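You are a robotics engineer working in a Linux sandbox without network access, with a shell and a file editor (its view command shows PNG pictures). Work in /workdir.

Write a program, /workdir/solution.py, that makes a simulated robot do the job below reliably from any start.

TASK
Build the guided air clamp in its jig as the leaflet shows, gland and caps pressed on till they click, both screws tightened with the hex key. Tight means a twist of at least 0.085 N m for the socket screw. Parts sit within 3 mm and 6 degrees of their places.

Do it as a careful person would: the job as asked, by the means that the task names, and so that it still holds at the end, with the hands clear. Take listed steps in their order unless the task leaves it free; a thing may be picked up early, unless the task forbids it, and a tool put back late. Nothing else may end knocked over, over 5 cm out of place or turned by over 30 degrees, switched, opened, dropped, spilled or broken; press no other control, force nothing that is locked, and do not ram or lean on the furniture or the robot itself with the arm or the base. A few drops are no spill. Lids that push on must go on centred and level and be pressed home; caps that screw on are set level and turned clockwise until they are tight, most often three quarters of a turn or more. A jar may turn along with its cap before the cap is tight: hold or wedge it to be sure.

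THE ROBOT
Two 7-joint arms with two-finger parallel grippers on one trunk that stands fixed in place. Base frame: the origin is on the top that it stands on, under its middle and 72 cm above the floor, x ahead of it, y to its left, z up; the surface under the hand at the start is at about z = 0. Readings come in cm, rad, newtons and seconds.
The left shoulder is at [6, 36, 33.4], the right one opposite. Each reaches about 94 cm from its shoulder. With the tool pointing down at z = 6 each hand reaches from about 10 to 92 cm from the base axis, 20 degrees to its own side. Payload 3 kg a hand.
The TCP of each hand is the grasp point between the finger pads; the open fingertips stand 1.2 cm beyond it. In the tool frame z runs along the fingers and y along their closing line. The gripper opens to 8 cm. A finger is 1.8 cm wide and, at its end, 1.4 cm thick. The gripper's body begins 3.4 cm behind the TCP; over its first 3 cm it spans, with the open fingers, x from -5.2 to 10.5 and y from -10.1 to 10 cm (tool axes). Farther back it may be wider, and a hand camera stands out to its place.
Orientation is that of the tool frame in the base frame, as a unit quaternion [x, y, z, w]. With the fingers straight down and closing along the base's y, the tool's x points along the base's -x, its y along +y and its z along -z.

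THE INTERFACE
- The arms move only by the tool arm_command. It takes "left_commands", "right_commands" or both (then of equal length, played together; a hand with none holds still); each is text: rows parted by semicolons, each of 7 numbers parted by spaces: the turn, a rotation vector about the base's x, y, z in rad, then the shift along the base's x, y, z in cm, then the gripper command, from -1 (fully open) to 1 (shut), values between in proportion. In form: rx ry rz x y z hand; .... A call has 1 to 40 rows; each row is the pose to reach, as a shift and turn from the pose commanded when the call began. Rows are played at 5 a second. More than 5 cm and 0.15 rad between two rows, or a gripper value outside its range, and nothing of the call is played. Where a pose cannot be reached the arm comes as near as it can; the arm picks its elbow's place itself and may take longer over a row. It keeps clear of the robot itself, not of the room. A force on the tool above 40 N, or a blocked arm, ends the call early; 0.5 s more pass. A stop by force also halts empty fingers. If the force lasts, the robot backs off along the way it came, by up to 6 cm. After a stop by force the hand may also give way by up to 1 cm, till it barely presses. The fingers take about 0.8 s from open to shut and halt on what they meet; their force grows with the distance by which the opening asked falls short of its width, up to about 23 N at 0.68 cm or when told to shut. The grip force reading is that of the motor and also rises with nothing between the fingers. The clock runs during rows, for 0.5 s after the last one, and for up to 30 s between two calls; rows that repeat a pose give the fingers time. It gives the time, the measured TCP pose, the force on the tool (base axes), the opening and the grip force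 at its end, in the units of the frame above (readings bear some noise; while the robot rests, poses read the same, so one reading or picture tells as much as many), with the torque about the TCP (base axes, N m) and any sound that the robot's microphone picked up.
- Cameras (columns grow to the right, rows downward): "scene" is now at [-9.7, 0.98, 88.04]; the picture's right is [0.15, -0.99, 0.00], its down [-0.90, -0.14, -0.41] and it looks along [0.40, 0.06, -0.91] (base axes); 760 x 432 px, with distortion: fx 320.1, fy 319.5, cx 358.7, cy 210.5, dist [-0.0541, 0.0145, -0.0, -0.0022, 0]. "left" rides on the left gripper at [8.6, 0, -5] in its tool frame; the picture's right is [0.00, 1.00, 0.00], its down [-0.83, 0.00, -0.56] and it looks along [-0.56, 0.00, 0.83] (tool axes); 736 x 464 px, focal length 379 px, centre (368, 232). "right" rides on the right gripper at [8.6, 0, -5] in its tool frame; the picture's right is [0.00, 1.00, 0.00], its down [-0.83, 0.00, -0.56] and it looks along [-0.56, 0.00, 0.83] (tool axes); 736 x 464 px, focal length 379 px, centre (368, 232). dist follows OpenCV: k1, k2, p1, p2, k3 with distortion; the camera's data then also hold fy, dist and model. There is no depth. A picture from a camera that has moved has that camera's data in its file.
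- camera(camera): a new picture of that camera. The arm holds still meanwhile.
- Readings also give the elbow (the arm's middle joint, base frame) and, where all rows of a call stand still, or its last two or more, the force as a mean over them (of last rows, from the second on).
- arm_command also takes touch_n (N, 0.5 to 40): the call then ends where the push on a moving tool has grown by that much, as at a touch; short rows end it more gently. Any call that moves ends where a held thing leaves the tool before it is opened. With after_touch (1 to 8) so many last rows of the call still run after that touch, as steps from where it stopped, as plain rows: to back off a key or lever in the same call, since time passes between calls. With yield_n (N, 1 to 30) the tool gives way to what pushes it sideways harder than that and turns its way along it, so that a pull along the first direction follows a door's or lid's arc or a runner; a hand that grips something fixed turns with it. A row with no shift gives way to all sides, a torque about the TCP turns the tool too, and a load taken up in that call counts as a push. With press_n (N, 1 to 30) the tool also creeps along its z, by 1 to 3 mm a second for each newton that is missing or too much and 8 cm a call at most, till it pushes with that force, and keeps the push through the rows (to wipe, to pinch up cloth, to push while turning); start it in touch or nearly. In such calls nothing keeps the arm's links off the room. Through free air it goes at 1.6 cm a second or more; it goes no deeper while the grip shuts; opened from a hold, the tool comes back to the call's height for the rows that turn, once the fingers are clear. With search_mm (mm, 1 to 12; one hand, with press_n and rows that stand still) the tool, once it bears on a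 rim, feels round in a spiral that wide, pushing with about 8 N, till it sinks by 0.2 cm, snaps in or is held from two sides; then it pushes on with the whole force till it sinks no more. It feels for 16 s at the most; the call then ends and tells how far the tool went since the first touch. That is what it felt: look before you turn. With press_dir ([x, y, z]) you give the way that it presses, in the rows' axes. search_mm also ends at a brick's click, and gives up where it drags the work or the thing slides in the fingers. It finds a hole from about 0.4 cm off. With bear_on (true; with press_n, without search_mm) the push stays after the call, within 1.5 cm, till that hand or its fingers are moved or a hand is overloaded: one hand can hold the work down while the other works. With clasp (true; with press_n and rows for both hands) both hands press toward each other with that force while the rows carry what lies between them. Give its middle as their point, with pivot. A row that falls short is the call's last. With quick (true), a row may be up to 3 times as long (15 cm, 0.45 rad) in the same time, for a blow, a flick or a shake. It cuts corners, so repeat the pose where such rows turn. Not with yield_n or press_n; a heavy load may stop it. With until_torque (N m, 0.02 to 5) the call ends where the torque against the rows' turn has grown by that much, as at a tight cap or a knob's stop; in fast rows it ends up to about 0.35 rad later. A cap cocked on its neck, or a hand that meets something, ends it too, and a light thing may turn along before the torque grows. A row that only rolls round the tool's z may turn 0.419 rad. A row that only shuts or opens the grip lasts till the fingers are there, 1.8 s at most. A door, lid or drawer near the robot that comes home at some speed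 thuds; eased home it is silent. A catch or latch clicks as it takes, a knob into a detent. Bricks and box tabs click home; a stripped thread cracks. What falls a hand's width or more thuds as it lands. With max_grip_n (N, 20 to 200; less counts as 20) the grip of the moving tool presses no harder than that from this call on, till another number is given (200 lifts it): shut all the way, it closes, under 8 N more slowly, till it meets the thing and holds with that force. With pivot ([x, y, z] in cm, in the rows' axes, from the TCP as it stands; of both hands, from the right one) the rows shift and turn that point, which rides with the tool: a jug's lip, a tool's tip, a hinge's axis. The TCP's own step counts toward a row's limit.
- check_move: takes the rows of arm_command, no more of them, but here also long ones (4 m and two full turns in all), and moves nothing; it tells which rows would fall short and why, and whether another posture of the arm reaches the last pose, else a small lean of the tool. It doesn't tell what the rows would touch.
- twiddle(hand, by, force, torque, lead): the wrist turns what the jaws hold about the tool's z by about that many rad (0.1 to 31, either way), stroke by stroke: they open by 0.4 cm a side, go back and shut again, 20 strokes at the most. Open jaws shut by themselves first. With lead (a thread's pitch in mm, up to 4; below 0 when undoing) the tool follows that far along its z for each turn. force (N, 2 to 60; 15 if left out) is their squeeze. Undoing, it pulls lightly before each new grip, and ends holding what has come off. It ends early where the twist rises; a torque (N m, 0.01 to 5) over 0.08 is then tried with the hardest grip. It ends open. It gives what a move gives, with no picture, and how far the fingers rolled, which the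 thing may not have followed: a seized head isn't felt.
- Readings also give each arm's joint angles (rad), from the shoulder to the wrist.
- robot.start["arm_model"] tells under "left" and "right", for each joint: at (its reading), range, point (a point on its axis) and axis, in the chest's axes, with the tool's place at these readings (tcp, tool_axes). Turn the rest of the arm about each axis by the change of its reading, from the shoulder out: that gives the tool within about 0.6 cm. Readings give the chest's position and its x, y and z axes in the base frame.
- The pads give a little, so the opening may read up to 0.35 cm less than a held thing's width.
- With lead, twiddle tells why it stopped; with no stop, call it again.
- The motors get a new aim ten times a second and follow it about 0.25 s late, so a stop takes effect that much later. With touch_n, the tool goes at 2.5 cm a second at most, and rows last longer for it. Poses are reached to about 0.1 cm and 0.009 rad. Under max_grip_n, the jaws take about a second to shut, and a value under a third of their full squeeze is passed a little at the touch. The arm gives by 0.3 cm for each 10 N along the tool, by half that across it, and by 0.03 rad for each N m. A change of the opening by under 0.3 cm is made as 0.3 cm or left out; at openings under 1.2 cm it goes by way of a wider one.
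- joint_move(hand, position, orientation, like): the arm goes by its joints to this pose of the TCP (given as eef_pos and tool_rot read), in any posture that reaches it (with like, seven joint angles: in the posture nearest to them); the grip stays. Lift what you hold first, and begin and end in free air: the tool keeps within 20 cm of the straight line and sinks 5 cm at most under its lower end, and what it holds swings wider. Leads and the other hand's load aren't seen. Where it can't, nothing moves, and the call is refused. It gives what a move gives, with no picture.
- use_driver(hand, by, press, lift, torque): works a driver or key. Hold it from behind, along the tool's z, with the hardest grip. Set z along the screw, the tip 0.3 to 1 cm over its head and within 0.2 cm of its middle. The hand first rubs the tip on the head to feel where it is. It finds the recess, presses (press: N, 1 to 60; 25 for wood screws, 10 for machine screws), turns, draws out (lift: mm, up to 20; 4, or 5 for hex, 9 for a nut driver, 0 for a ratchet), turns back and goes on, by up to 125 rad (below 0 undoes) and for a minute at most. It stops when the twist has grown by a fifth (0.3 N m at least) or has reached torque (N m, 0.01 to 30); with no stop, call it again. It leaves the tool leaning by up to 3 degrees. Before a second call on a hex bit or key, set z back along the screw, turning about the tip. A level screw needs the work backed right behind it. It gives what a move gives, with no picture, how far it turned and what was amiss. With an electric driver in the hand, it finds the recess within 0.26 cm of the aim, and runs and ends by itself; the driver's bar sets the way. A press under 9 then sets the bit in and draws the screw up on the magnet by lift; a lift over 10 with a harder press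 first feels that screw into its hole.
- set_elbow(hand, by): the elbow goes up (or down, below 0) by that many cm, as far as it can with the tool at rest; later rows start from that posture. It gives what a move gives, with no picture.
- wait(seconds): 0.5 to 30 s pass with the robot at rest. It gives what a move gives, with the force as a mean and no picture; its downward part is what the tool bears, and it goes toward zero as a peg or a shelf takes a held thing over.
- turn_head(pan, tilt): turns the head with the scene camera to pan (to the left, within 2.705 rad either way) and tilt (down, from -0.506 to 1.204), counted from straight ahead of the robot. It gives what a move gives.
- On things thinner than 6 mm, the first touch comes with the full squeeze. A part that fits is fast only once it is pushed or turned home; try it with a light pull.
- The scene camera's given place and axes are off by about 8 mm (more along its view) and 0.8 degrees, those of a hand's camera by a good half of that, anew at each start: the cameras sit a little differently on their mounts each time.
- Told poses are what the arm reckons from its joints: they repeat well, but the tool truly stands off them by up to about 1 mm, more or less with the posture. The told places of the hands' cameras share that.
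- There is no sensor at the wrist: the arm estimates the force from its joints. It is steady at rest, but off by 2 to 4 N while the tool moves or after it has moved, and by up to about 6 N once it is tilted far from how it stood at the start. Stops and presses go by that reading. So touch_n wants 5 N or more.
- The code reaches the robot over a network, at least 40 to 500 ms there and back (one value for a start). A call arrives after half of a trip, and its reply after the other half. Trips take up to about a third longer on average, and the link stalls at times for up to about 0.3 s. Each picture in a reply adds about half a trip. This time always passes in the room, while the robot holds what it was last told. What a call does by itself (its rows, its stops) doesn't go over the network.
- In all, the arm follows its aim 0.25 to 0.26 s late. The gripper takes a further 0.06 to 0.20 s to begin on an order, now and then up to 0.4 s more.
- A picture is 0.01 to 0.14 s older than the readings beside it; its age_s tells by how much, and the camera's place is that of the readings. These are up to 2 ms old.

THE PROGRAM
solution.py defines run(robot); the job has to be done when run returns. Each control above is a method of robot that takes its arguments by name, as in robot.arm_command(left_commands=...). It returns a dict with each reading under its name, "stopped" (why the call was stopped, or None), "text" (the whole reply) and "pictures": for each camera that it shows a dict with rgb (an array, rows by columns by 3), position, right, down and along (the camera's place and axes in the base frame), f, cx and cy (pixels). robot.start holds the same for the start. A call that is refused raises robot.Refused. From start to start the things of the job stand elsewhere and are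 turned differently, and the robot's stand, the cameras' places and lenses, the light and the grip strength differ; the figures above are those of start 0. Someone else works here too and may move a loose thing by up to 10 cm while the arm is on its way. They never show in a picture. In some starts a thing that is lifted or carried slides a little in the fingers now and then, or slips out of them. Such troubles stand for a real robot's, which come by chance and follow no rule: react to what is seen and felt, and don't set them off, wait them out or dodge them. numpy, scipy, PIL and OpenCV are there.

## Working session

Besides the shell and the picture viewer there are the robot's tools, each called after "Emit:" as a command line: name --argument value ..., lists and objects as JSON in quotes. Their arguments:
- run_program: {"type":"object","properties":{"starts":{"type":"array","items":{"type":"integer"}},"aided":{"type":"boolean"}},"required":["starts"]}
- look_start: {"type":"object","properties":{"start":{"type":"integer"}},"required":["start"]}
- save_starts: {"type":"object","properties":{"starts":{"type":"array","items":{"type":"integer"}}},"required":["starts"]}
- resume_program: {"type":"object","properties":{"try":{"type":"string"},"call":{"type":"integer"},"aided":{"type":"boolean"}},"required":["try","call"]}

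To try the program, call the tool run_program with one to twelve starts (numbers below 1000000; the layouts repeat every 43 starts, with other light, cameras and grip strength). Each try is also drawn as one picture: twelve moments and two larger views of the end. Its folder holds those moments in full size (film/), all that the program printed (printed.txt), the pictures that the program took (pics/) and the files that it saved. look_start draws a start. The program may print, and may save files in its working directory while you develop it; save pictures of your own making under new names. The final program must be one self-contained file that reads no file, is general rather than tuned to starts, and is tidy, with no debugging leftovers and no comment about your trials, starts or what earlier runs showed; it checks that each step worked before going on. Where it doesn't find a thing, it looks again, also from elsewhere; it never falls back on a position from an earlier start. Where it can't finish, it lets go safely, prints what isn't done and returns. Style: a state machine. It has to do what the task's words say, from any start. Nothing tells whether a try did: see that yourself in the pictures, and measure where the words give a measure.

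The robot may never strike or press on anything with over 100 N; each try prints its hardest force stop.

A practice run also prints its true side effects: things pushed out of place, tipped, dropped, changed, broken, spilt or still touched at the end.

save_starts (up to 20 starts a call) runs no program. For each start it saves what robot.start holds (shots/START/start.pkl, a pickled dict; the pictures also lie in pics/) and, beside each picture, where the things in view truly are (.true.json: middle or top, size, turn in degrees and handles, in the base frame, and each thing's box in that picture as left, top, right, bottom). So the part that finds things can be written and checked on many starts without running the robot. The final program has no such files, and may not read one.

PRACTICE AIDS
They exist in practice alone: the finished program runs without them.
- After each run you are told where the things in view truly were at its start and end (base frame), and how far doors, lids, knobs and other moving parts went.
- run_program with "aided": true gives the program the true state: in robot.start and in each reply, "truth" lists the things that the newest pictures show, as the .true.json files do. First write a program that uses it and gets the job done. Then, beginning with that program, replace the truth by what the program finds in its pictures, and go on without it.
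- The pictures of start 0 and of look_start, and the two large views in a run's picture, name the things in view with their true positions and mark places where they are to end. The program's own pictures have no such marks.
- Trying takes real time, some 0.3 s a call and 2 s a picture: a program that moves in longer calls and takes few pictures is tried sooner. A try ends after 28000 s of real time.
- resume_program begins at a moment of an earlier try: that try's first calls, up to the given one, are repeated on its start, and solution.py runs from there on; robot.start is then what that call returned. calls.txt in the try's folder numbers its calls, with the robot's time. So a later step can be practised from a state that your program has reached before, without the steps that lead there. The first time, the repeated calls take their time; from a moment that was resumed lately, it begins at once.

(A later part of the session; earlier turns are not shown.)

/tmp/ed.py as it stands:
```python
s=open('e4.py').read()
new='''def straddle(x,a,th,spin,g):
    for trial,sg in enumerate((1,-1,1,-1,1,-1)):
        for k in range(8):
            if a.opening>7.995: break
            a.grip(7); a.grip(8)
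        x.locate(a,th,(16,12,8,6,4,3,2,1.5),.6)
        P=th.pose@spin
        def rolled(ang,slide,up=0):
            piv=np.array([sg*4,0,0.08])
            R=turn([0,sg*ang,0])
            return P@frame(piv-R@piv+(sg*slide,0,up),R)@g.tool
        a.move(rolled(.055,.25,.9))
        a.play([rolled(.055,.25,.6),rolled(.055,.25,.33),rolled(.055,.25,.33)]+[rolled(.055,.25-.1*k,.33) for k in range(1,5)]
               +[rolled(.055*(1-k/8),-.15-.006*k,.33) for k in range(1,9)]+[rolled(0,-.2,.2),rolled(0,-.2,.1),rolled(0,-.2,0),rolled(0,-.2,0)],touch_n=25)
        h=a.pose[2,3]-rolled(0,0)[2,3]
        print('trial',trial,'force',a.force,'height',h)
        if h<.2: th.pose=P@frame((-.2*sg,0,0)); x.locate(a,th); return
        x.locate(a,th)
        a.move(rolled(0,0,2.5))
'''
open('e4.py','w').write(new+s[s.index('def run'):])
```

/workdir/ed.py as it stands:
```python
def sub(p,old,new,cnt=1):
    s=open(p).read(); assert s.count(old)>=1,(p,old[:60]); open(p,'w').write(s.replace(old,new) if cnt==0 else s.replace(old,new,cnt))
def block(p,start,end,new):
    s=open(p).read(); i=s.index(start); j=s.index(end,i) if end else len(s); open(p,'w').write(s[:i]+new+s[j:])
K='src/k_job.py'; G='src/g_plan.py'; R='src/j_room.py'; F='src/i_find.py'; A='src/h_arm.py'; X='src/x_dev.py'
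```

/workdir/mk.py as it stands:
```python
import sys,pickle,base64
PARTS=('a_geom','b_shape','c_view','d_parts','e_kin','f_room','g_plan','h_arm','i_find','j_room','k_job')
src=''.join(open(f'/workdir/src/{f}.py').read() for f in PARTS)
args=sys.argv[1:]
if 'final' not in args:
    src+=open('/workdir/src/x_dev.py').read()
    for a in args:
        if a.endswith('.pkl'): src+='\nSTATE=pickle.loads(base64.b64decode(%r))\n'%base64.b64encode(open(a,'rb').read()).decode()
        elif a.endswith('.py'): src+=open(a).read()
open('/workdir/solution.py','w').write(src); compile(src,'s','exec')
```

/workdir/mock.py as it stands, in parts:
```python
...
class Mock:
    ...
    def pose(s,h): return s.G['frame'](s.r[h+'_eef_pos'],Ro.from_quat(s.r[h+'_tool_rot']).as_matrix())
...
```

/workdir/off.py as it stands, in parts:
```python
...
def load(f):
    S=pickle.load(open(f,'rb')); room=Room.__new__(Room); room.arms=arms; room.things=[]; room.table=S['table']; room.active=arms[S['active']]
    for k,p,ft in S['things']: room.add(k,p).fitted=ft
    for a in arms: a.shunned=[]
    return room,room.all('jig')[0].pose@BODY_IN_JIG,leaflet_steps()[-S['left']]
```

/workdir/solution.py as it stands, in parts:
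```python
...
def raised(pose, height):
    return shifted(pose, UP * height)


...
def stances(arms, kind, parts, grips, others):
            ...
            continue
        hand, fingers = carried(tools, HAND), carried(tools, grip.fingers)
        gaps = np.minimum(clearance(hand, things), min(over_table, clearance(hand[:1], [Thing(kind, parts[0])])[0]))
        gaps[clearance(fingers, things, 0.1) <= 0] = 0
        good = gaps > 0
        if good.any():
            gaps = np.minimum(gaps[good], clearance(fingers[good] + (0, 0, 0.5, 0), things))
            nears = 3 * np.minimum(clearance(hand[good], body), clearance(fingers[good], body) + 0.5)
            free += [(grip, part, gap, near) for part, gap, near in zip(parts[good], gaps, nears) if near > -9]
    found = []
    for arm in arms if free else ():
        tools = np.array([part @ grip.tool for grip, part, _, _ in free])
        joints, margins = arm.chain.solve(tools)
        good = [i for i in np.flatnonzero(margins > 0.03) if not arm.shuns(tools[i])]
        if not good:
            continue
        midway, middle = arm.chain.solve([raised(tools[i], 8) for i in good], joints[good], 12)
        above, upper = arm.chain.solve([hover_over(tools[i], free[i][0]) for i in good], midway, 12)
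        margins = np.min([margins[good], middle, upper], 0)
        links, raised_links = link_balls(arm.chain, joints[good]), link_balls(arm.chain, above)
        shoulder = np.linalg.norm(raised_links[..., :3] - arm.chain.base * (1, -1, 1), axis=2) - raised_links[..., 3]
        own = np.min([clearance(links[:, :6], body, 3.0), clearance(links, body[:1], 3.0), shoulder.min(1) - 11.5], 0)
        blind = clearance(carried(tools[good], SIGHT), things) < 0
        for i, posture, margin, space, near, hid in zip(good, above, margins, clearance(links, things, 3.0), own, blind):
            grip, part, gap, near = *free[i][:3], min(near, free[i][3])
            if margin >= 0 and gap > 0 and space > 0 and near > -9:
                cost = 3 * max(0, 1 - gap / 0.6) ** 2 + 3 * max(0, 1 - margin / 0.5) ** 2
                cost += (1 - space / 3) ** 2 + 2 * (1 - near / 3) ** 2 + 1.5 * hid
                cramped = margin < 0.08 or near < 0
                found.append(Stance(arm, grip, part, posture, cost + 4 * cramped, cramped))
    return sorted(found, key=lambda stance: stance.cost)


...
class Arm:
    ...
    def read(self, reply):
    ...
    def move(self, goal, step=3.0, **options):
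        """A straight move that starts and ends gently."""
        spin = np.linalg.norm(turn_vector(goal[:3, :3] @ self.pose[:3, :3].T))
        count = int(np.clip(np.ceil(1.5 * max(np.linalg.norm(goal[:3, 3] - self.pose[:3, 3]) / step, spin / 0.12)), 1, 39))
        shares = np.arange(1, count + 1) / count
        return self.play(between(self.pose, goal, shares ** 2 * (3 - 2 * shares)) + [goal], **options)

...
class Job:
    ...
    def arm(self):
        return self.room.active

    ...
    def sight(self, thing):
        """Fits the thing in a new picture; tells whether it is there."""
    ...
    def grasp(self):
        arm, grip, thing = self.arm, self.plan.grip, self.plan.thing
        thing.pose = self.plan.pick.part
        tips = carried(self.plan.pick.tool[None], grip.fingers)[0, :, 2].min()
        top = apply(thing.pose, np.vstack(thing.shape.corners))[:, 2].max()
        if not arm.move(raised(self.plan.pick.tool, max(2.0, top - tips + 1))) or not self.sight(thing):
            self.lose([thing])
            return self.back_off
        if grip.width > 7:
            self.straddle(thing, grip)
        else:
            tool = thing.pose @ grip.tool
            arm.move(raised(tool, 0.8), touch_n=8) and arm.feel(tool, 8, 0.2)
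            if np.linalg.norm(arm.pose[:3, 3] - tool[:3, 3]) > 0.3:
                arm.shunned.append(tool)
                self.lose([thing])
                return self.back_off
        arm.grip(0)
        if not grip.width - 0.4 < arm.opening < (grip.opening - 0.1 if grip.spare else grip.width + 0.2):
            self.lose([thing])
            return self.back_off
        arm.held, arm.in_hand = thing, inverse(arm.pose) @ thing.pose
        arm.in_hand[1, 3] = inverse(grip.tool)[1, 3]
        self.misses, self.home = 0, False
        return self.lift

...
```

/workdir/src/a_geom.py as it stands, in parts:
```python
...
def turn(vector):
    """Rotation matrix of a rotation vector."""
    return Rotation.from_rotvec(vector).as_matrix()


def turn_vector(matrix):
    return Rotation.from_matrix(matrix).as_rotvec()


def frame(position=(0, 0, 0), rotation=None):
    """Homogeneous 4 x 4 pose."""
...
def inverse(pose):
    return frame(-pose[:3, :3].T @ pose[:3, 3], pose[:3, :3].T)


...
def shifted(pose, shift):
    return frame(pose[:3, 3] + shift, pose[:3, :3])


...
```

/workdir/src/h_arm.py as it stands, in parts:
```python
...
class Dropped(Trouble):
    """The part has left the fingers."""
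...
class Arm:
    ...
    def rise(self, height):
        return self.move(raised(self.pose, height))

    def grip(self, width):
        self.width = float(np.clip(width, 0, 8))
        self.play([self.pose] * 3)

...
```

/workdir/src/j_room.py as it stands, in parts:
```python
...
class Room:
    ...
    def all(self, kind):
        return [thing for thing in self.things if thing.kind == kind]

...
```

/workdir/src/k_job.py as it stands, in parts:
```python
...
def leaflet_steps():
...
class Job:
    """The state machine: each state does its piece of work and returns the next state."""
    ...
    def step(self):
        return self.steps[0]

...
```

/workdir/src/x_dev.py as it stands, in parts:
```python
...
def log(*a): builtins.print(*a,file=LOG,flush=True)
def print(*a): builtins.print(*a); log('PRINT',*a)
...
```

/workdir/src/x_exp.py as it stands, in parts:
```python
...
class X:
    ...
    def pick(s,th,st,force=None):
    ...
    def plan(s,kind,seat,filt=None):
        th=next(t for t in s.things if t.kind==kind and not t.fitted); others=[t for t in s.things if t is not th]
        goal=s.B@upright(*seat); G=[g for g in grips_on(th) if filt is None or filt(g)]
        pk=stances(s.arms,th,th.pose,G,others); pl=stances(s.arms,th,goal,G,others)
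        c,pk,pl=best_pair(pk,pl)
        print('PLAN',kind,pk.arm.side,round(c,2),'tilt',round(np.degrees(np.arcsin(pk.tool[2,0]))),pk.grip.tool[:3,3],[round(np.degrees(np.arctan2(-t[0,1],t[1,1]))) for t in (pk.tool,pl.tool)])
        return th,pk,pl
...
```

```bash
cd /workdir && python - <<'E'
exec(open('ed.py').read())
sub(G,'if near > -9]','if near > -3]')
sub(G,'and near > -9:','and near > -3:')
sub(K,'''        if not arm.move(raised(self.plan.pick.tool, max(2.0, top - tips + 1))) or not self.sight(thing):
''','''        if not arm.move(raised(self.plan.pick.tool, max(2.0, top - tips + 1)), touch_n=14) or not self.sight(thing):
''')
E
for f in runs/*/printed.txt; do d=$(dirname $f); n=$(grep -c "slipped" $f); if [ $n -gt 0 ]; then echo -n "$(basename $d)$(grep -q 'DROP\|x_drop\|def _drop' $d/solution.py && echo '(h)'): "; grep "slipped" $f | awk '{print $2}' | tr '\n' ' '; echo; fi; done; grep -l "left the tool" runs/*/log.txt | wc -l; cat x_drop.py
```

```text
033_start8: plate 
037_start4: body piston 
039_start17: key 
039_start34: ring 
042_start24: rod 
042_start39: key 
044_start1(h): body piston ring gland bush rod plate cap seal block screw key 
044_start11(h): body piston ring gland bush bush rod plate plate cap seal block screw key 
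044_start12(h): body piston ring gland bush rod plate cap cap seal block screw key 
044_start29(h): body 
044_start30(h): body piston ring gland bush rod plate cap seal block screw key 
044_start5(h): body piston ring gland bush rod plate cap seal block screw key 
045_start39: rod 
045_start9: seal 
050_start58: seal 
051_start9: seal 
056_start20: piston 
056_start26: bush 
056_start55: key key key 
17

DROPS=['body','piston','ring','gland','bush','rod','plate','cap','seal','block','screw','key']
RNG=np.random.default_rng(int(time.time()*1000)%100000)
_lift=Job.lift
def lift(job):
    arm=job.arm; thing=arm.held
    if thing.kind in DROPS and (thing.standing or thing.kind!='key'):
        DROPS.remove(thing.kind); full=job.plan.pick.hover[2,3]-arm.pose[2,3]
        if RNG.random()<.7: arm.rise(min(full,RNG.uniform(6,16))); how='lift'
        else:
            arm.rise(full); d=(job.plan.place.hover-arm.pose)[:3,3]; d*=min(RNG.uniform(.2,.85),15/np.linalg.norm(d)); arm.move(shifted(arm.pose,d)); how='way'
        log('PRINT DROP',thing.kind,how,arm.load[:3,3])
        arm.held=None; arm.grip(min(8,arm.opening+1.2)); arm.grip(arm.width); arm.held=thing
        raise Dropped('test')
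    return _lift(job)
lift.__name__='lift'; Job.lift=lift
_give=Job.give_up
def give_up(job):
    _give(job); kind=job.step.kind
    if kind in('body','key'): return None
    job.steps.pop(0); job.lost=[]
    return job.choose
give_up.__name__='give_up'; Job.give_up=give_up
```

```bash
cd /workdir && cat > x_keydrop.py <<'E'
RNG=np.random.default_rng(int(time.time()*1000)%100000)
_survey=Job.survey
def survey(job):
    n=_survey(job); job.steps=[leaflet_steps()[-1] for _ in range(3)]; return n
survey.__name__='survey'; Job.survey=survey
_lift=Job.lift
def lift(job):
    arm=job.arm; thing=arm.held
    if thing.kind=='key' and thing.standing and not hasattr(job.step,'dropped'):
        job.step.dropped=True; full=job.plan.pick.hover[2,3]-arm.pose[2,3]
        arm.rise(full); d=(job.room.all('jig')[0].middle+np.r_[RNG.uniform(-14,0),RNG.uniform(-12,12),0]-arm.load[:3,3])*(1,1,0)*RNG.uniform(.3,1); arm.move(shifted(arm.pose,d)); arm.rise(-RNG.uniform(0,8))
        log('PRINT DROP',thing.kind,arm.load[:3,3])
        arm.held=None; arm.grip(min(8,arm.opening+1.2)); arm.grip(arm.width); arm.held=thing
        raise Dropped('test')
    return _lift(job)
lift.__name__='lift'; Job.lift=lift
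E
python mk.py x_keydrop.py
```

```text
(no output)
```

Emit:
run_program --starts '[27,28,31]' --aided true

```text
start 27: the program ran to its end; ended at 1536 s after 849 calls; force stops 0; side effects: none; picture: runs/059_start27/film.png
truly, at the start (base frame, cm): cylinder body middle [32.8, 17.3, 3.0], turned -77.0 degrees; piston middle [18.0, 19.0, 5.2], turned -76.0 degrees; bumper ring middle [38.4, 27.3, 0.5], turned 109.0 degrees; guide bush middle [49.5, 14.4, 1.3], turned 143.0 degrees; guide rod middle [44.0, 25.5, 5.6], turned -90.0 degrees; guide bush middle [17.7, 12.6, 1.3], turned 172.0 degrees; guide rod middle [44.0, 19.5, 5.6], turned -90.0 degrees; push plate middle [21.3, -20.5, 0.6], turned 81.0 degrees; seal plate middle [49.4, -27.1, 0.4], turned -93.0 degrees; port block middle [9.6, -11.1, 1.5], turned 142.0 degrees; rod gland middle [16.5, -1.5, 0.9], turned 62.0 degrees; lock cap middle [26.8, -14.8, 0.8], turned 44.0 degrees; lock cap middle [48.9, -7.7, 0.8], turned -163.0 degrees; lock cap middle [50.3, 7.6, 0.8], turned 174.0 degrees; tee handle hex key middle [44.0, -27.0, 7.5], turned -90.0 degrees; leaflet middle [64.0, -1.8, 13.3], turned -94.0 degrees
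truly, at the end (base frame, cm): cylinder body middle [32.8, 17.3, 3.0], turned -77.0 degrees; piston middle [18.0, 19.0, 5.2], turned -76.0 degrees; bumper ring middle [38.4, 27.3, 0.5], turned 109.0 degrees; guide bush middle [49.5, 14.4, 1.3], turned 143.0 degrees; guide rod middle [44.0, 25.5, 5.6], turned -90.0 degrees; guide bush middle [17.7, 12.6, 1.3], turned 172.0 degrees; guide rod middle [44.0, 19.5, 5.6], turned -90.0 degrees; push plate middle [19.7, -20.4, 0.6], turned 100.0 degrees; seal plate middle [50.6, -27.3, 0.4], turned -109.0 degrees; port block middle [9.6, -11.1, 1.5], turned 142.0 degrees; rod gland middle [16.5, -1.5, 0.9], turned 62.0 degrees; lock cap middle [27.7, -11.4, 0.8], turned 39.0 degrees; lock cap middle [48.9, -7.7, 0.8], turned -163.0 degrees; lock cap middle [50.3, 7.6, 0.8], turned 174.0 degrees; socket screw middle [26.1, 9.7, 1.9], turned -44.0 degrees; socket screw middle [12.1, -23.0, 1.9], turned -41.0 degrees
The key slipped out of the fingers.
The key slipped out of the fingers.
The key slipped out of the fingers.
Trouble: the key does not go in.
Trouble: the key does not go in.
Trouble: the key does not go in.
The clamp is built, both screws are tight and the key is back in its holder.

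start 28: the program ran to its end; ended at 727 s after 349 calls; force stops 0; side effects: none; picture: runs/059_start28/film.png
truly, at the start (base frame, cm): cylinder body middle [17.1, 21.8, 3.0], turned -110.0 degrees; piston middle [32.8, 17.0, 5.2], turned -114.0 degrees; bumper ring middle [22.7, 7.0, 0.5], turned 113.0 degrees; guide bush middle [28.1, 17.5, 1.3], turned 118.0 degrees; guide rod middle [39.0, 30.5, 5.6], turned -90.0 degrees; guide bush middle [33.0, -5.6, 1.3], turned 4.0 degrees; guide rod middle [39.0, 24.5, 5.6], turned -90.0 degrees; push plate middle [13.7, 1.1, 0.6], turned -14.0 degrees; seal plate middle [46.1, 3.6, 0.4], turned -101.0 degrees; port block middle [10.0, -13.3, 1.5], turned 103.0 degrees; rod gland middle [30.5, 38.2, 0.9], turned -88.0 degrees; lock cap middle [24.3, -10.1, 0.8], turned 174.0 degrees; lock cap middle [15.9, -5.1, 0.8], turned -27.0 degrees; lock cap middle [25.1, -36.3, 0.8], turned -18.0 degrees; leaflet middle [60.6, 4.4, 13.3], turned -88.0 degrees; tee handle hex key middle [39.0, -22.0, 7.5], turned -90.0 degrees
truly, at the end (base frame, cm): cylinder body middle [17.1, 21.8, 3.0], turned -110.0 degrees; piston middle [32.8, 17.0, 5.2], turned -114.0 degrees; bumper ring middle [22.7, 7.0, 0.5], turned 113.0 degrees; guide bush middle [28.1, 17.5, 1.3], turned 118.0 degrees; guide rod middle [39.0, 30.5, 5.6], turned -90.0 degrees; guide bush middle [31.3, -5.3, 0.9], turned 71.0 degrees; guide rod middle [39.0, 24.5, 5.6], turned -90.0 degrees; push plate middle [13.7, 1.1, 0.6], turned -14.0 degrees; port block middle [9.9, -13.3, 1.5], turned 105.0 degrees; rod gland middle [30.5, 38.2, 0.9], turned -88.0 degrees; lock cap middle [24.3, -10.1, 0.8], turned 174.0 degrees; lock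 cap middle [15.9, -5.1, 0.8], turned -27.0 degrees; lock cap middle [25.1, -36.3, 0.8], turned -18.0 degrees; socket screw middle [45.9, -15.4, 1.9], turned 130.0 degrees; tee handle hex key middle [39.0, -22.0, 7.5], turned 70.0 degrees; leaflet middle [60.6, 4.4, 13.3], turned -88.0 degrees
The key slipped out of the fingers.
The key slipped out of the fingers.
The key slipped out of the fingers.
The clamp is built, both screws are tight and the key is back in its holder.

start 31: the program ran to its end; ended at 1354 s after 712 calls; force stops 0; side effects: none; picture: runs/059_start31/film.png
truly, at the start (base frame, cm): cylinder body middle [17.8, 11.3, 3.0], turned 114.0 degrees; piston middle [34.8, 31.2, 5.2], turned -92.0 degrees; bumper ring middle [41.8, 34.0, 0.5], turned 164.0 degrees; guide bush middle [18.1, 23.6, 1.3], turned 37.0 degrees; guide rod middle [44.0, 25.5, 5.6], turned -90.0 degrees; guide bush middle [50.6, 5.0, 1.3], turned -78.0 degrees; guide rod middle [44.0, 19.5, 5.6], turned -90.0 degrees; push plate middle [34.6, 12.1, 0.6], turned 76.0 degrees; seal plate middle [33.2, -15.4, 0.4], turned 141.0 degrees; port block middle [27.7, -27.1, 1.5], turned -44.0 degrees; rod gland middle [15.0, -6.1, 0.9], turned -105.0 degrees; lock cap middle [19.7, 0.1, 0.8], turned 29.0 degrees; lock cap middle [24.6, 0.7, 0.8], turned 121.0 degrees; lock cap middle [24.5, -4.0, 0.8], turned -85.0 degrees; socket screw middle [25.6, -12.1, 1.9], turned -54.0 degrees; tee handle hex key middle [44.0, -27.0, 7.5], turned -90.0 degrees
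truly, at the end (base frame, cm): cylinder body middle [17.8, 11.3, 3.0], turned 114.0 degrees; piston middle [34.8, 31.2, 5.2], turned -92.0 degrees; bumper ring middle [41.8, 34.0, 0.5], turned 164.0 degrees; guide bush middle [18.1, 23.6, 1.3], turned 37.0 degrees; guide rod middle [44.0, 25.5, 5.6], turned -90.0 degrees; guide bush middle [50.6, 5.0, 1.3], turned -78.0 degrees; guide rod middle [44.0, 19.5, 5.6], turned -90.0 degrees; push plate middle [34.6, 12.1, 0.6], turned 76.0 degrees; seal plate middle [33.2, -15.4, 0.4], turned 142.0 degrees; port block middle [27.7, -27.1, 1.5], turned -44.0 degrees; rod gland middle [15.0, -6.1, 0.9], turned -105.0 degrees; lock cap middle [19.0, -0.8, 0.8], turned 26.0 degrees; lock cap middle [27.9, -4.6, 0.8], turned 139.0 degrees; lock cap middle [25.1, -4.0, 0.8], turned -83.0 degrees; socket screw middle [25.6, -12.1, 1.9], turned -54.0 degrees; tee handle hex key middle [54.1, 38.0, 1.0], turned -89.0 degrees
The key slipped out of the fingers.
The key slipped out of the fingers.
Trouble: the key does not go in.
Trouble: the key does not go in.
Trouble: the key does not go in.
Not done: put the key back, put the key back.
```

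```bash
cd /workdir; for d in runs/059_*; do echo == $d; grep "PRINT\|SEEK\|PLAN\|height\|SEAT\|END\|passed" $d/log.txt | cut -c1-150 | awk '/height/{printf " h%s",$2; next} {print}'; done
```

```text
== runs/059_start27
   PLAN key left seat c0.4 tilt 0 from [ 43.95 -26.98   7.42] grip [ 0.   -0.   13.45] w 1.92
PRINT DROP key [33.04 -5.3  13.94]
PRINT The key slipped out of the fingers.
   SEEK key [33.04 -5.3   7.03] -> (array([38.02, -4.05,  0.65]), 'tilt', 86, '') v26
   PLAN key left aside [28.98 40.    0.27] c7.5 tilt 0 from [38.02 -4.05  0.65] grip [-0.03  2.17 13.31] w 6.32
 h0.18   PLAN key left seat c5.2 tilt -20 from [35.61 39.99  0.64] grip [-0.    0.55 13.21] w 6.32
 h4.64 h4.66 h4.68 h4.66 h4.69 h4.67 h4.67 h4.67 h4.66 h4.65 h4.67 h4.66 h4.68 h4.69 h4.67 h0.10      SEAT key 0.01 v35
   PLAN key left seat c0.5 tilt 0 from [ 43.96 -27.03   7.4 ] grip [-0.   -0.   13.45] w 1.92
PRINT DROP key [ 27.59 -12.06  16.55]
PRINT The key slipped out of the fingers.
   SEEK key [ 27.59 -12.06   7.03] -> (array([ 30.48, -20.73,   0.65]), 'tilt', 87, '') v41
   PLAN key left aside [49.92 28.49  0.27] c4.2 tilt 25 from [ 30.48 -20.73   0.65] grip [0.   0.79 9.2 ] w 0.55
 h-0.00   PLAN key left seat c5.0 tilt -20 from [56.05 31.99  0.66] grip [ 0.    0.55 13.2 ] w 6.32
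 h0.12      SEAT key 0.03 v49
   PLAN key left seat c0.5 tilt 0 from [ 43.96 -27.03   7.4 ] grip [-0.   -0.   13.45] w 1.92
PRINT DROP key [ 36.32 -14.85  10.1 ]
PRINT The key slipped out of the fingers.
   SEEK key [ 36.32 -14.84   7.03] -> (array([29.46, -9.34,  0.65]), 'tilt', 86, '') v55
   PLAN key right seat c10.5 tilt -20 from [29.46 -9.34  0.65] grip [ 0.01  0.88 13.94] w 6.32
   PLAN key left seat c13.2! tilt -30 from [29.46 -9.34  0.65] grip [ 0.    0.59 13.22] w 6.32
 h-0.01      SEAT key None v59
      SEAT key None v60
   SEEK key [ 43.96 -27.03   7.4 ] -> (array([ 51.08, -27.19,   7.98]), 'tilt', 179, '') v64
   PLAN key right aside [ 50.49 -35.92   0.27] c6.3 tilt 65 from [ 51.08 -27.19   7.98] grip [0.   1.04 8.71] w 0.55
 h-0.04   PLAN key right seat c6.0 tilt -30 from [ 53.97 -42.06   0.65] grip [ 0.    0.59 13.21] w 6.32
 h4.64 h4.65 h4.66 h4.65 h4.65 h4.65 h4.67 h4.64 h4.65 h4.63 h4.65 h4.65 h4.66 h4.65 h4.63 h4.65 h4.67 h4.66 h4.67 h4.65 h4.67 h4.69 h4.66 h4.66 h4.64 h4.67 h4.67 h4.67 h4.66 h4.70 h4.68 h4.67 h4.64 h4.66 h4.65 h4.66 h4.64 h4.64 h4.67 h4.66 h4.66 h4.64 h4.65 h4.66 h4.65PRINT Trouble: the key does not go in.
 h-0.12   PLAN key right seat c6.0 tilt -30 from [ 54.05 -41.9    0.67] grip [-0.    0.59 13.21] w 6.32
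 h4.65 h4.68 h4.66 h4.68 h4.65 h4.66 h4.67 h4.66 h4.68 h4.66 h4.68 h4.66 h4.65 h4.67 h4.65 h4.66 h4.68 h4.70 h4.66 h4.68 h4.69 h4.65 h4.67 h4.67 h4.68 h4.66 h4.67 h4.68 h4.65 h4.66 h4.66 h4.67 h4.68 h4.67 h4.69 h4.66 h4.68 h4.67 h4.68 h4.68 h4.69 h4.69 h4.68 h4.65 h4.68PRINT Trouble: the key does not go in.
 h-0.10   PLAN key right seat c6.0 tilt -30 from [ 53.93 -41.82   0.68] grip [ 0.    0.59 13.21] w 6.32
 h4.66 h4.68 h4.66 h4.65 h4.66 h4.65 h4.65 h4.64 h4.65 h4.65 h4.64 h4.65 h4.64 h4.66 h4.65 h4.66 h4.66 h4.66 h4.68 h4.71 h4.66 h4.67 h4.67 h4.66 h4.68 h4.66 h4.66 h4.65 h4.68 h4.66 h4.67 h4.67 h4.67 h4.67 h4.67 h4.66 h4.68 h4.67 h4.68 h4.66 h4.65 h4.65 h4.66 h4.66 h4.68PRINT Trouble: the key does not go in.
 h-0.13   PLAN key right seat c6.0 tilt -30 from [ 53.84 -41.67   0.7 ] grip [ 0.   0.6 13.2] w 6.32
 h4.63 h4.62 h0.02      SEAT key 0.01 v93
PRINT The clamp is built, both screws are tight and the key is back in its holder.
END 1536.3
== runs/059_start28
   PLAN key left seat c0.4 tilt 0 from [ 38.87 -21.98   7.42] grip [-0.   -0.   13.45] w 1.92
PRINT DROP key [26.63 -6.02 15.94]
PRINT The key slipped out of the fingers.
   SEEK key [26.63 -6.02  7.03] -> (array([21.4 , -6.99,  0.65]), 'tilt', 86, '') v26
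   PLAN key left aside [ 17.92 -18.49   0.27] c4.8 tilt 25 from [21.4  -6.99  0.65] grip [0.   0.78 9.2 ] w 0.55
   SEEK bush [32.91 -5.58  1.23] -> (array([31.28, -5.29,  0.95]), 'tilt', 80, 'TRUE [31.3, -5.3, 0.9] tilt 79 yaw 71.0') v31
   PLAN key left aside [ 17.92 -18.49   0.27] c4.8 tilt 25 from [21.4  -6.99  0.65] grip [0.   0.78 9.2 ] w 0.55
 h-0.09   PLAN key left seat c5.0 tilt -20 from [ 24.   -22.15   0.72] grip [-0.    0.53 13.24] w 6.32
 h4.67 h4.63 h4.66 h4.64 h4.66 h4.68 h4.66 h4.67 h4.64 h4.67 h4.66 h4.64 h4.65 h4.65 h4.65 h4.69 h0.08      SEAT key None v40
      SEAT key -0.0 v41
   PLAN key left seat c0.5 tilt 0 from [ 38.9  -21.98   7.41] grip [-0.   -0.   13.45] w 1.92
PRINT DROP key [ 31.69 -14.4   15.26]
PRINT The key slipped out of the fingers.
   SEEK key [ 31.69 -14.39   7.03] -> (array([ 6.72, -8.01,  0.65]), 'tilt', 86, '') v47
   PLAN key left aside [ 20.49 -28.08   0.27] c8.3 tilt 40 from [ 6.72 -8.01  0.65] grip [ 0.    1.32 14.32] w 6.32
 h0.31   PLAN key left seat c7.0 tilt -20 from [ 23.9  -22.08   0.62] grip [ 0.    0.69 12.85] w 6.32
 h4.84 h0.24      SEAT key 0.05 v55
   PLAN key left seat c0.5 tilt 0 from [ 38.9  -21.98   7.41] grip [-0.   -0.   13.45] w 1.92
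PRINT DROP key [31.57  2.89 14.41]
PRINT The key slipped out of the fingers.
   SEEK key [31.57  2.89  7.03] -> (array([21.8 ,  6.14,  0.65]), 'tilt', 86, '') v61
   PLAN key right aside [ 32.08 -25.51   0.27] c6.8 tilt 45 from [21.8   6.14  0.65] grip [ 0.01  1.38 13.63] w 6.32
   SEEK key [21.89  6.16  0.65] -> (array([21.79,  6.13,  0.65]), 'tilt', 86, 'TRUE [21.8, 6.1, 2.0] tilt 98 yaw -111.0') v67
   PLAN key right aside [ 26.   -29.02   0.27] c11.4? tilt 30 from [21.79  6.13  0.65] grip [ 0.01  1.44 12.93] w 6.32
   PLAN key right aside [ 19.92 -18.49   0.27] c11.6? tilt 30 from [21.79  6.13  0.65] grip [ 0.01  1.44 12.93] w 6.32
   PLAN key right aside [ 18.98 -22.     0.27] c12.2? tilt 25 from [21.79  6.13  0.65] grip [ 0.01  1.45 12.58] w 6.32
   PLAN key right aside [ 26.   -29.02   0.27] c12.4? tilt -25 from [21.79  6.13  0.65] grip [ 0.01  1.45 12.58] w 6.32
   PLAN key right aside [ 29.51 -28.08   0.27] c12.4? tilt 30 from [21.79  6.13  0.65] grip [ 0.01  1.44 12.93] w 6.32
   PLAN key right aside [ 29.51 -28.08   0.27] c13.7? tilt -30 from [21.79  6.13  0.65] grip [ 0.01  1.47 12.59] w 6.32
   PLAN key right aside [ 32.08 -25.51   0.27] c13.7? tilt 30 from [21.79  6.13  0.65] grip [ 0.01  1.44 12.93] w 6.32
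 h0.47   PLAN key left seat c6.7 tilt -20 from [ 26.38 -22.17   0.67] grip [ 0.    0.62 12.17] w 6.32
 h4.78 h0.13      SEAT key 0.05 v75
PRINT The clamp is built, both screws are tight and the key is back in its holder.
END 727.3
== runs/059_start31
   PLAN key left seat c0.4 tilt 0 from [ 44.01 -26.94   7.42] grip [ 0.   -0.   13.45] w 1.92
PRINT DROP key [33.11  2.74 17.88]
PRINT The key slipped out of the fingers.
   SEEK key [33.11  2.74  7.03] -> (array([30.99, -0.13,  2.92]), 'tilt', 105, '') v26
   PLAN key left aside [60.08 41.51  0.27] c4.6 tilt 25 from [30.99 -0.13  2.92] grip [-0.    0.98 12.91] w 6.32
 h0.32   PLAN key right seat c5.7 tilt -20 from [54.12 38.08  0.64] grip [-0.    0.53 13.21] w 6.32
 h0.10      SEAT key 0.07 v34
   PLAN key left seat c0.5 tilt 0 from [ 44.05 -26.99   7.41] grip [-0.    0.   13.45] w 1.92
PRINT DROP key [ 30.57 -12.35  15.51]
PRINT The key slipped out of the fingers.
   SEEK key [ 30.57 -12.36   7.03] -> (array([22.72, -6.43,  0.65]), 'tilt', 87, '') v40
   PLAN key right aside [ 29.92 -43.51   0.27] c8.0 tilt 40 from [22.72 -6.43  0.65] grip [ 0.    1.45 12.21] w 6.32
   SEEK key [23.02 -6.47  0.65] -> (array([23.04, -6.51,  0.67]), 'tilt', 90, '') v46
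   PLAN cap left aside [28. 16.  0.] c0.8 tilt 35 from [19.77  0.16  0.74] grip [-0.    0.    1.68] w 1.8
   SEEK cap [19.77  0.16  0.74] -> (array([19.12, -0.71,  0.75]), 'tilt', 0, 'TRUE [19.1, -0.8, 0.8] tilt 0 yaw 26.0') v52
   PLAN key left aside [61.02 38.    0.27] c7.2 tilt 40 from [23.04 -6.51  0.67] grip [ 0.01  1.4  14.23] w 6.32
 h-0.21   PLAN key left seat c7.2 tilt -20 from [54.   38.06  0.65] grip [-0.    0.53 13.21] w 6.32
 h4.61 h4.63 h4.62 h4.63 h4.62 h4.62 h4.62 h4.62 h4.62 h4.63 h4.63 h4.61 h4.63 h4.62 h4.63 h4.62 h4.61 h4.61 h4.62 h4.62 h4.62 h4.63 h4.61 h4.63 h4.63 h4.62 h4.61 h4.61 h4.63 h4.63 h4.63 h4.63 h4.62 h4.63 h4.62 h4.65 h4.64 h4.63 h4.63 h4.63 h4.62 h4.62 h4.62 h4.62 h4.63PRINT Trouble: the key does not go in.
 h-0.22   PLAN key left seat c7.2 tilt -20 from [53.98 38.06  0.68] grip [-0.    0.53 13.21] w 6.32
 h4.62 h4.61 h4.63 h4.63 h4.61 h4.62 h4.61 h4.61 h4.63 h4.62 h4.62 h4.62 h4.61 h4.62 h4.62 h4.64 h4.62 h4.62 h4.61 h4.63 h4.61 h4.63 h4.62 h4.63 h4.63 h4.63 h4.64 h4.61 h4.63 h4.62 h4.63 h4.62 h4.63 h4.62 h4.64 h4.63 h4.63 h4.61 h4.63 h4.64 h4.63 h4.62 h4.62 h4.62 h4.62PRINT Trouble: the key does not go in.
 h-0.06   PLAN key left seat c7.2 tilt -20 from [54.08 38.    0.67] grip [-0.    0.53 13.21] w 6.32
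 h4.73 h4.76 h4.75 h4.73 h4.73 h4.75 h4.72 h4.75 h4.74 h4.74 h4.73 h4.73 h4.71 h4.73 h4.74 h4.79 h4.78 h4.78 h4.78 h4.81 h4.80 h4.79 h4.79 h4.76 h4.77 h4.79 h4.78 h4.78 h4.78 h4.79 h4.79 h4.82 h4.81 h4.82 h4.78 h4.80 h4.82 h4.80 h4.79 h4.81 h4.80 h4.81 h4.79 h4.78 h4.80PRINT Trouble: the key does not go in.
PRINT Not done: put the key back, put the key back.
END 1354.2
```

```bash
cd /workdir && for d in runs/059_start27 runs/059_start31 runs/059_start28; do echo == $d; awk '/^insert/{f=1;n=0} /^set_down/{f=0} f&&/inspect/{n++; s=s" "$(NF)" p"$0} f&&/measure_work/{print; f=0}' $d/log.txt | cut -c1-100 | head -20; done;  awk '/^insert/{f++} f==1' runs/059_start27/log.txt | head -12 | cut -c1-120;  python vw.py 059_start27 33,58,74 "(168,60,568,464)" 1.2
```

```text
== runs/059_start27
      measure_work v33 [-0.14  0.   -0.  ] [-0.   0.   0.1] 0.44/39
      measure_work v34 [-0.09  0.01  0.  ] [ 0.   0.  -0.4] 0.50/20
      measure_work v48 [-0.06  0.   -0.  ] [-0.   0.  -0.1] 0.50/18
      measure_work v58 [0. 0. 0.] [-0. -0.  0.] 0.00/3
      measure_work v71 [ 0.01  0.01 -0.  ] [0. 0. 0.] 0.74/23
      measure_work v72 [ 0.04 -0.02  0.  ] [ 0.  0. -0.] 0.65/23
      measure_work v73 [ 0.01 -0.02  0.  ] [ 0.  -0.   0.1] 0.57/21
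      measure_work v78 [ 0.03 -0.01  0.  ] [0. 0. 0.] 0.73/22
      measure_work v79 [ 0.01 -0.    0.  ] [-0. -0.  0.] 0.63/19
      measure_work v80 [0.02 0.   0.  ] [-0.  0.  0.] 0.42/19
      measure_work v85 [ 0.01 -0.01 -0.  ] [0. 0. 0.] 0.71/24
      measure_work v86 [0.04 0.   0.  ] [ 0.   0.  -0.1] 0.74/23
      measure_work v87 [ 0.06 -0.01  0.  ] [ 0. -0.  0.] 0.57/21
      measure_work v92 [ 0.02 -0.02  0.  ] [ 0.   0.  -0.2] 0.79/28
== runs/059_start31
      measure_work v33 [ 0.08  0.02 -0.  ] [ 0.  -0.  -0.2] 0.43/21
      measure_work v59 [0. 0. 0.] [0. 0. 0.] 0.00/0
      measure_work v60 [0. 0. 0.] [0. 0. 0.] 0.00/0
      measure_work v61 [0. 0. 0.] [0. 0. 0.] 0.00/0
      measure_work v66 [0. 0. 0.] [0. 0. 0.] 0.00/0
      measure_work v67 [0. 0. 0.] [0. 0. 0.] 0.00/0
      measure_work v68 [0. 0. 0.] [0. 0. 0.] 0.00/0
      measure_work v73 [0. 0. 0.] [0. 0. 0.] 0.00/0
      measure_work v74 [0. 0. 0.] [0. 0. 0.] 0.00/0
      measure_work v75 [0. 0. 0.] [0. 0. 0.] 0.00/0
== runs/059_start28
      measure_work v38 [ 0.04 -0.03 -0.  ] [-0.   0.   0.2] 0.77/44
      measure_work v39 [-0.02 -0.03 -0.  ] [-0.  -0.   0.1] 0.81/53
      measure_work v54 [-0.01 -0.04  0.01] [ 0.  -0.  -0.1] 0.83/42
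      measure_work v74 [-0.01 -0.04 -0.  ] [-0.   0.  -0.1] 0.79/56
insert call 105 t=251 
      inspect v33 [ 0.14 -0.01  0.06] [ 0.  -1.5 -0. ] 0.53/60
      inspect v33 [ 0.03 -0.    0.07] [ 0.1 -1.3 -0. ] 0.68/56
      inspect v33 [ 0.37  0.   -0.08] [ 0.   1.3 -0. ] 0.82/38
      measure_work v33 [-0.14  0.   -0.  ] [-0.   0.   0.1] 0.44/39
      measure_work v33 [-0.14 -0.01 -0.  ] [-0.   0.   0.1] 0.44/39
      [13 touch_=6.0] z=18.08 err [-0.08 -0.06  1.24] f [-0.9, -3.4, 1.3] w 6.36 stopped in row 6 (left hand): the force
      height 4.64
      [13 touch_=6.0] z=18.11 err [ 0.04 -0.03  1.27] f [0.2, -4.1, 0.1] w 6.36 stopped in row 5 (left hand): the force 
      height 4.66
      [13 touch_=6.0] z=18.12 err [-0.02  0.01  1.28] f [0.6, -5.0, 0.0] w 6.36 stopped in row 6 (left hand): the force 
      height 4.68
```

View /workdir/v/a.png

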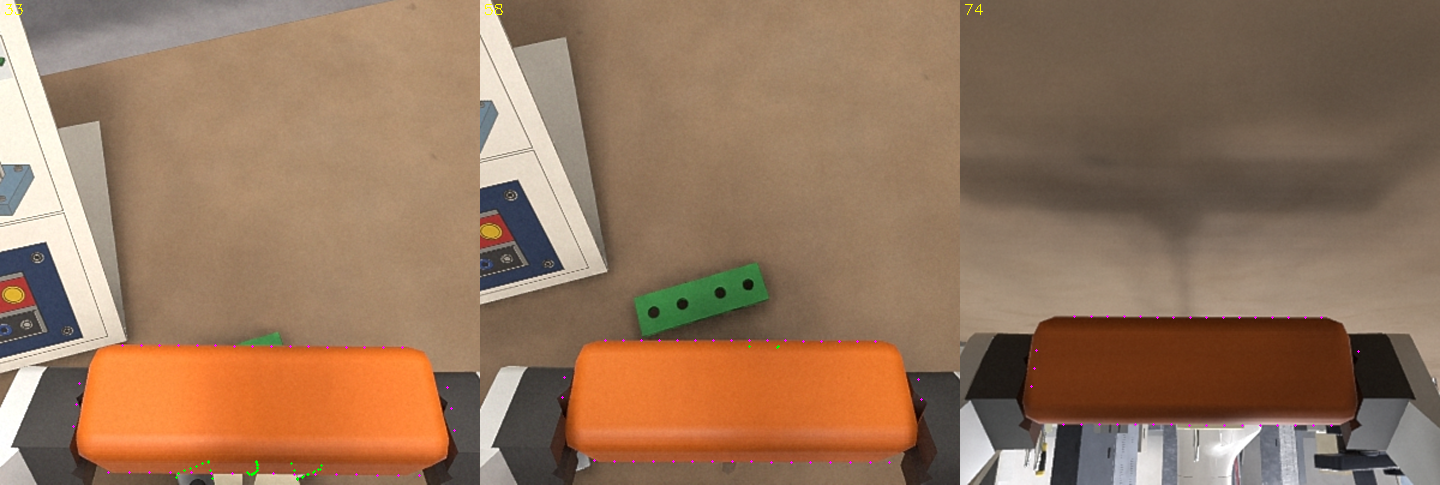

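```bash
cd /workdir && python - <<'E'
import glob,pickle,numpy as np,collections
np.set_printoptions(precision=2,suppress=True)
exec(open('src/a_geom.py').read())
for d in sorted(glob.glob('runs/059_*')):
    c=collections.Counter(); print(d)
    for f in sorted(glob.glob(d+'/v*.pkl')):
        v=pickle.load(open(f,'rb')); t=[t for t in v['truth'] if 'key' in t['name'] and 'holder' not in t['name']]
        if not t: continue
        t=t[0]
        if v['held'] and v['held'][0]=='key':
            CAM=frame((8.62, 0, -5.01), turn(turn_vector([[0, -0.8269, -0.5624], [1, 0, 0], [0, -0.5624, 0.8269]])))
            P=v['told']@inverse(CAM)@v['held'][1]
            print('  ',f[-8:-4],'true',t['centre'],t['tilt'],t['yaw'],'model',(P@[0,0,7.03,1])[:3],round(np.degrees(np.arccos(P[2,2].clip(-1,1))),1))
        elif t['tilt']>5: c[(t['tilt'],t['centre'][2])]+=1
    print(c)
print(t)
E
```

```text
runs/059_start27
   v067 true [54.1, -42.2, 3.0] 86 29.0 model [ 54.05 -42.01   3.18] 87.1
   v074 true [54.0, -42.0, 3.7] 90 31.0 model [ 53.99 -42.11   3.24] 86.6
   v081 true [53.9, -41.9, 3.6] 90 30.0 model [ 54.02 -41.9    3.15] 86.7
   v088 true [53.9, -41.8, 3.7] 90 30.0 model [ 53.97 -41.87   3.24] 86.8
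Counter({(90, 1.0): 8, (180, 7.8): 2})
runs/059_start28
   v070 true [26.0, -21.9, 4.6] 102 -120.0 model [ 25.95 -21.97   3.27] 87.1
   v074 true [38.6, -21.8, 13.1] 4 70.0 model [ 38.85 -21.93  13.1 ] 0.0
Counter({(98, 2.0): 8, (90, 1.0): 2})
runs/059_start31
Counter({(90, 1.0): 2})
[]
```

```bash
cd /workdir && cat src/b_shape.py | sed -n 30,110p; grep -h "measure_work" runs/056_*/log.txt | awk '{split($NF,a,"/"); print int(a[2]/40)*40}' | sort -n | uniq -c | head -8
```

```text
def solid_edges(solid):
    is_round, (x, y, z), (a, b, c) = solid
    if is_round:
        return [circle(x, y, 2 * a, z + c), circle(x, y, 2 * a, z - c)]
    posts = [line((x + i * a, y + j * b, z - c), (x + i * a, y + j * b, z + c)) for i in (-1, 1) for j in (-1, 1)]
    return rectangle(x, y, 2 * a, 2 * b, z + c) + rectangle(x, y, 2 * a, 2 * b, z - c) + posts


def solid_corners(solid):
    is_round, centre, half = solid
    if is_round:
        return np.vstack([points[::2] for points, _ in solid_edges(solid)])
    return centre + half * np.array([(i, j, k) for i in (-1, 1) for j in (-1, 1) for k in (-1, 1)])


def hidden(points, eye, solids):
    """Which points one of the solids hides from the eye."""
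    rays = eye - points
    rays = np.where(np.abs(rays) < 1e-6, 1e-6, rays)
    result = np.zeros(len(points), bool)
    for is_round, centre, half in solids:
        start, half = points - centre, half - 0.02
        first, second = (-half - start) / rays, (half - start) / rays
        enter, leave = np.minimum(first, second).max(1), np.maximum(first, second).min(1)
        if is_round:
            square = (rays[:, :2] ** 2).sum(1)
            middle = -(start[:, :2] * rays[:, :2]).sum(1) / square
            spread = middle ** 2 - ((start[:, :2] ** 2).sum(1) - half[0] ** 2) / square
            root = np.sign(spread) * np.sqrt(np.abs(spread))
            enter, leave = np.maximum(enter, middle - root), np.minimum(leave, middle + root)
        result |= np.maximum(enter, 0) < np.minimum(leave, 1)
    return result


def rounded_flanks(solid, radius, eye):
    """The outline, seen from the eye, of a box with rounded edges that just holds the solid."""
    _, centre, half = solid
    core, edges = half - radius / 2 ** 0.5, []
    for along in np.eye(3):
        for signs in itertools.product((-1, 1), repeat=2):
            corner = np.insert(signs, along.argmax(), 0)
            normal = unit(np.cross(along, eye - centre - corner * core))
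            normal *= np.sign(normal @ corner) * (normal * corner * (normal @ corner) >= 0).all()
            edges.append(line(*(centre + corner * core + radius * normal + end * along * core for end in (-1, 1))))
    return edges


class Shape:
    """Boxes and upright cylinders, with the edges that a picture shows of them.

    Plain solids show no edges. Hulls, where given, are what shows of a thing whose solids hold a safety margin.
    With a rounding, the first solid's edges are rounded to that radius."""

    def __init__(self, solids, marks=(), plain=(), hulls=None, rounding=0.0):
        self.sharp, self.marks, self.plain, self.rounding = list(solids[bool(rounding):]), list(marks), list(plain), rounding
        self.solids = list(solids) + self.plain
        self.edges = [edge for solid in self.sharp for edge in solid_edges(solid)] + self.marks
        self.corners = [solid_corners(solid) for solid in self.solids]
        self.hulls = hulls or self.corners
        self.height = max(centre[2] + half[2] for _, centre, half in self.solids)
        self.radius = max(np.hypot(*corners[:, :2].T).max() for corners in self.corners)

    def joined(self, other, shift):
        """One shape of this one and another that stands square to it."""
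        sharp, plain = ([(is_round, centre + shift, half) for is_round, centre, half in solids]
                        for solids in (other.sharp, other.plain))
        marks = [(points + shift, tangents) for points, tangents in other.marks]
        return Shape(self.sharp + sharp, self.marks + marks, self.plain + plain)

    def outline(self, eye):
        """Points and tangents of all edges, with the round flanks as seen from the eye."""
        edges = self.edges + (rounded_flanks(self.solids[0], self.rounding, eye) if self.rounding else [])
        for _, centre, half in (solid for solid in self.sharp if solid[0]):
            away = eye[:2] - centre[:2]
            spread = np.arccos(min(1, half[0] / max(np.linalg.norm(away), 1e-6)))
            for angle in np.arctan2(away[1], away[0]) + np.array([-spread, spread]):
                middle = centre + half[0] * np.array([np.cos(angle), np.sin(angle), 0])
                edges.append(line(middle - UP * half[2], middle + UP * half[2]))
        return np.vstack([edge[0] for edge in edges]), np.vstack([edge[1] for edge in edges])
      6 0
      1 40
      3 80
     37 120
     32 160
     17 200
     13 240
     32 280
```

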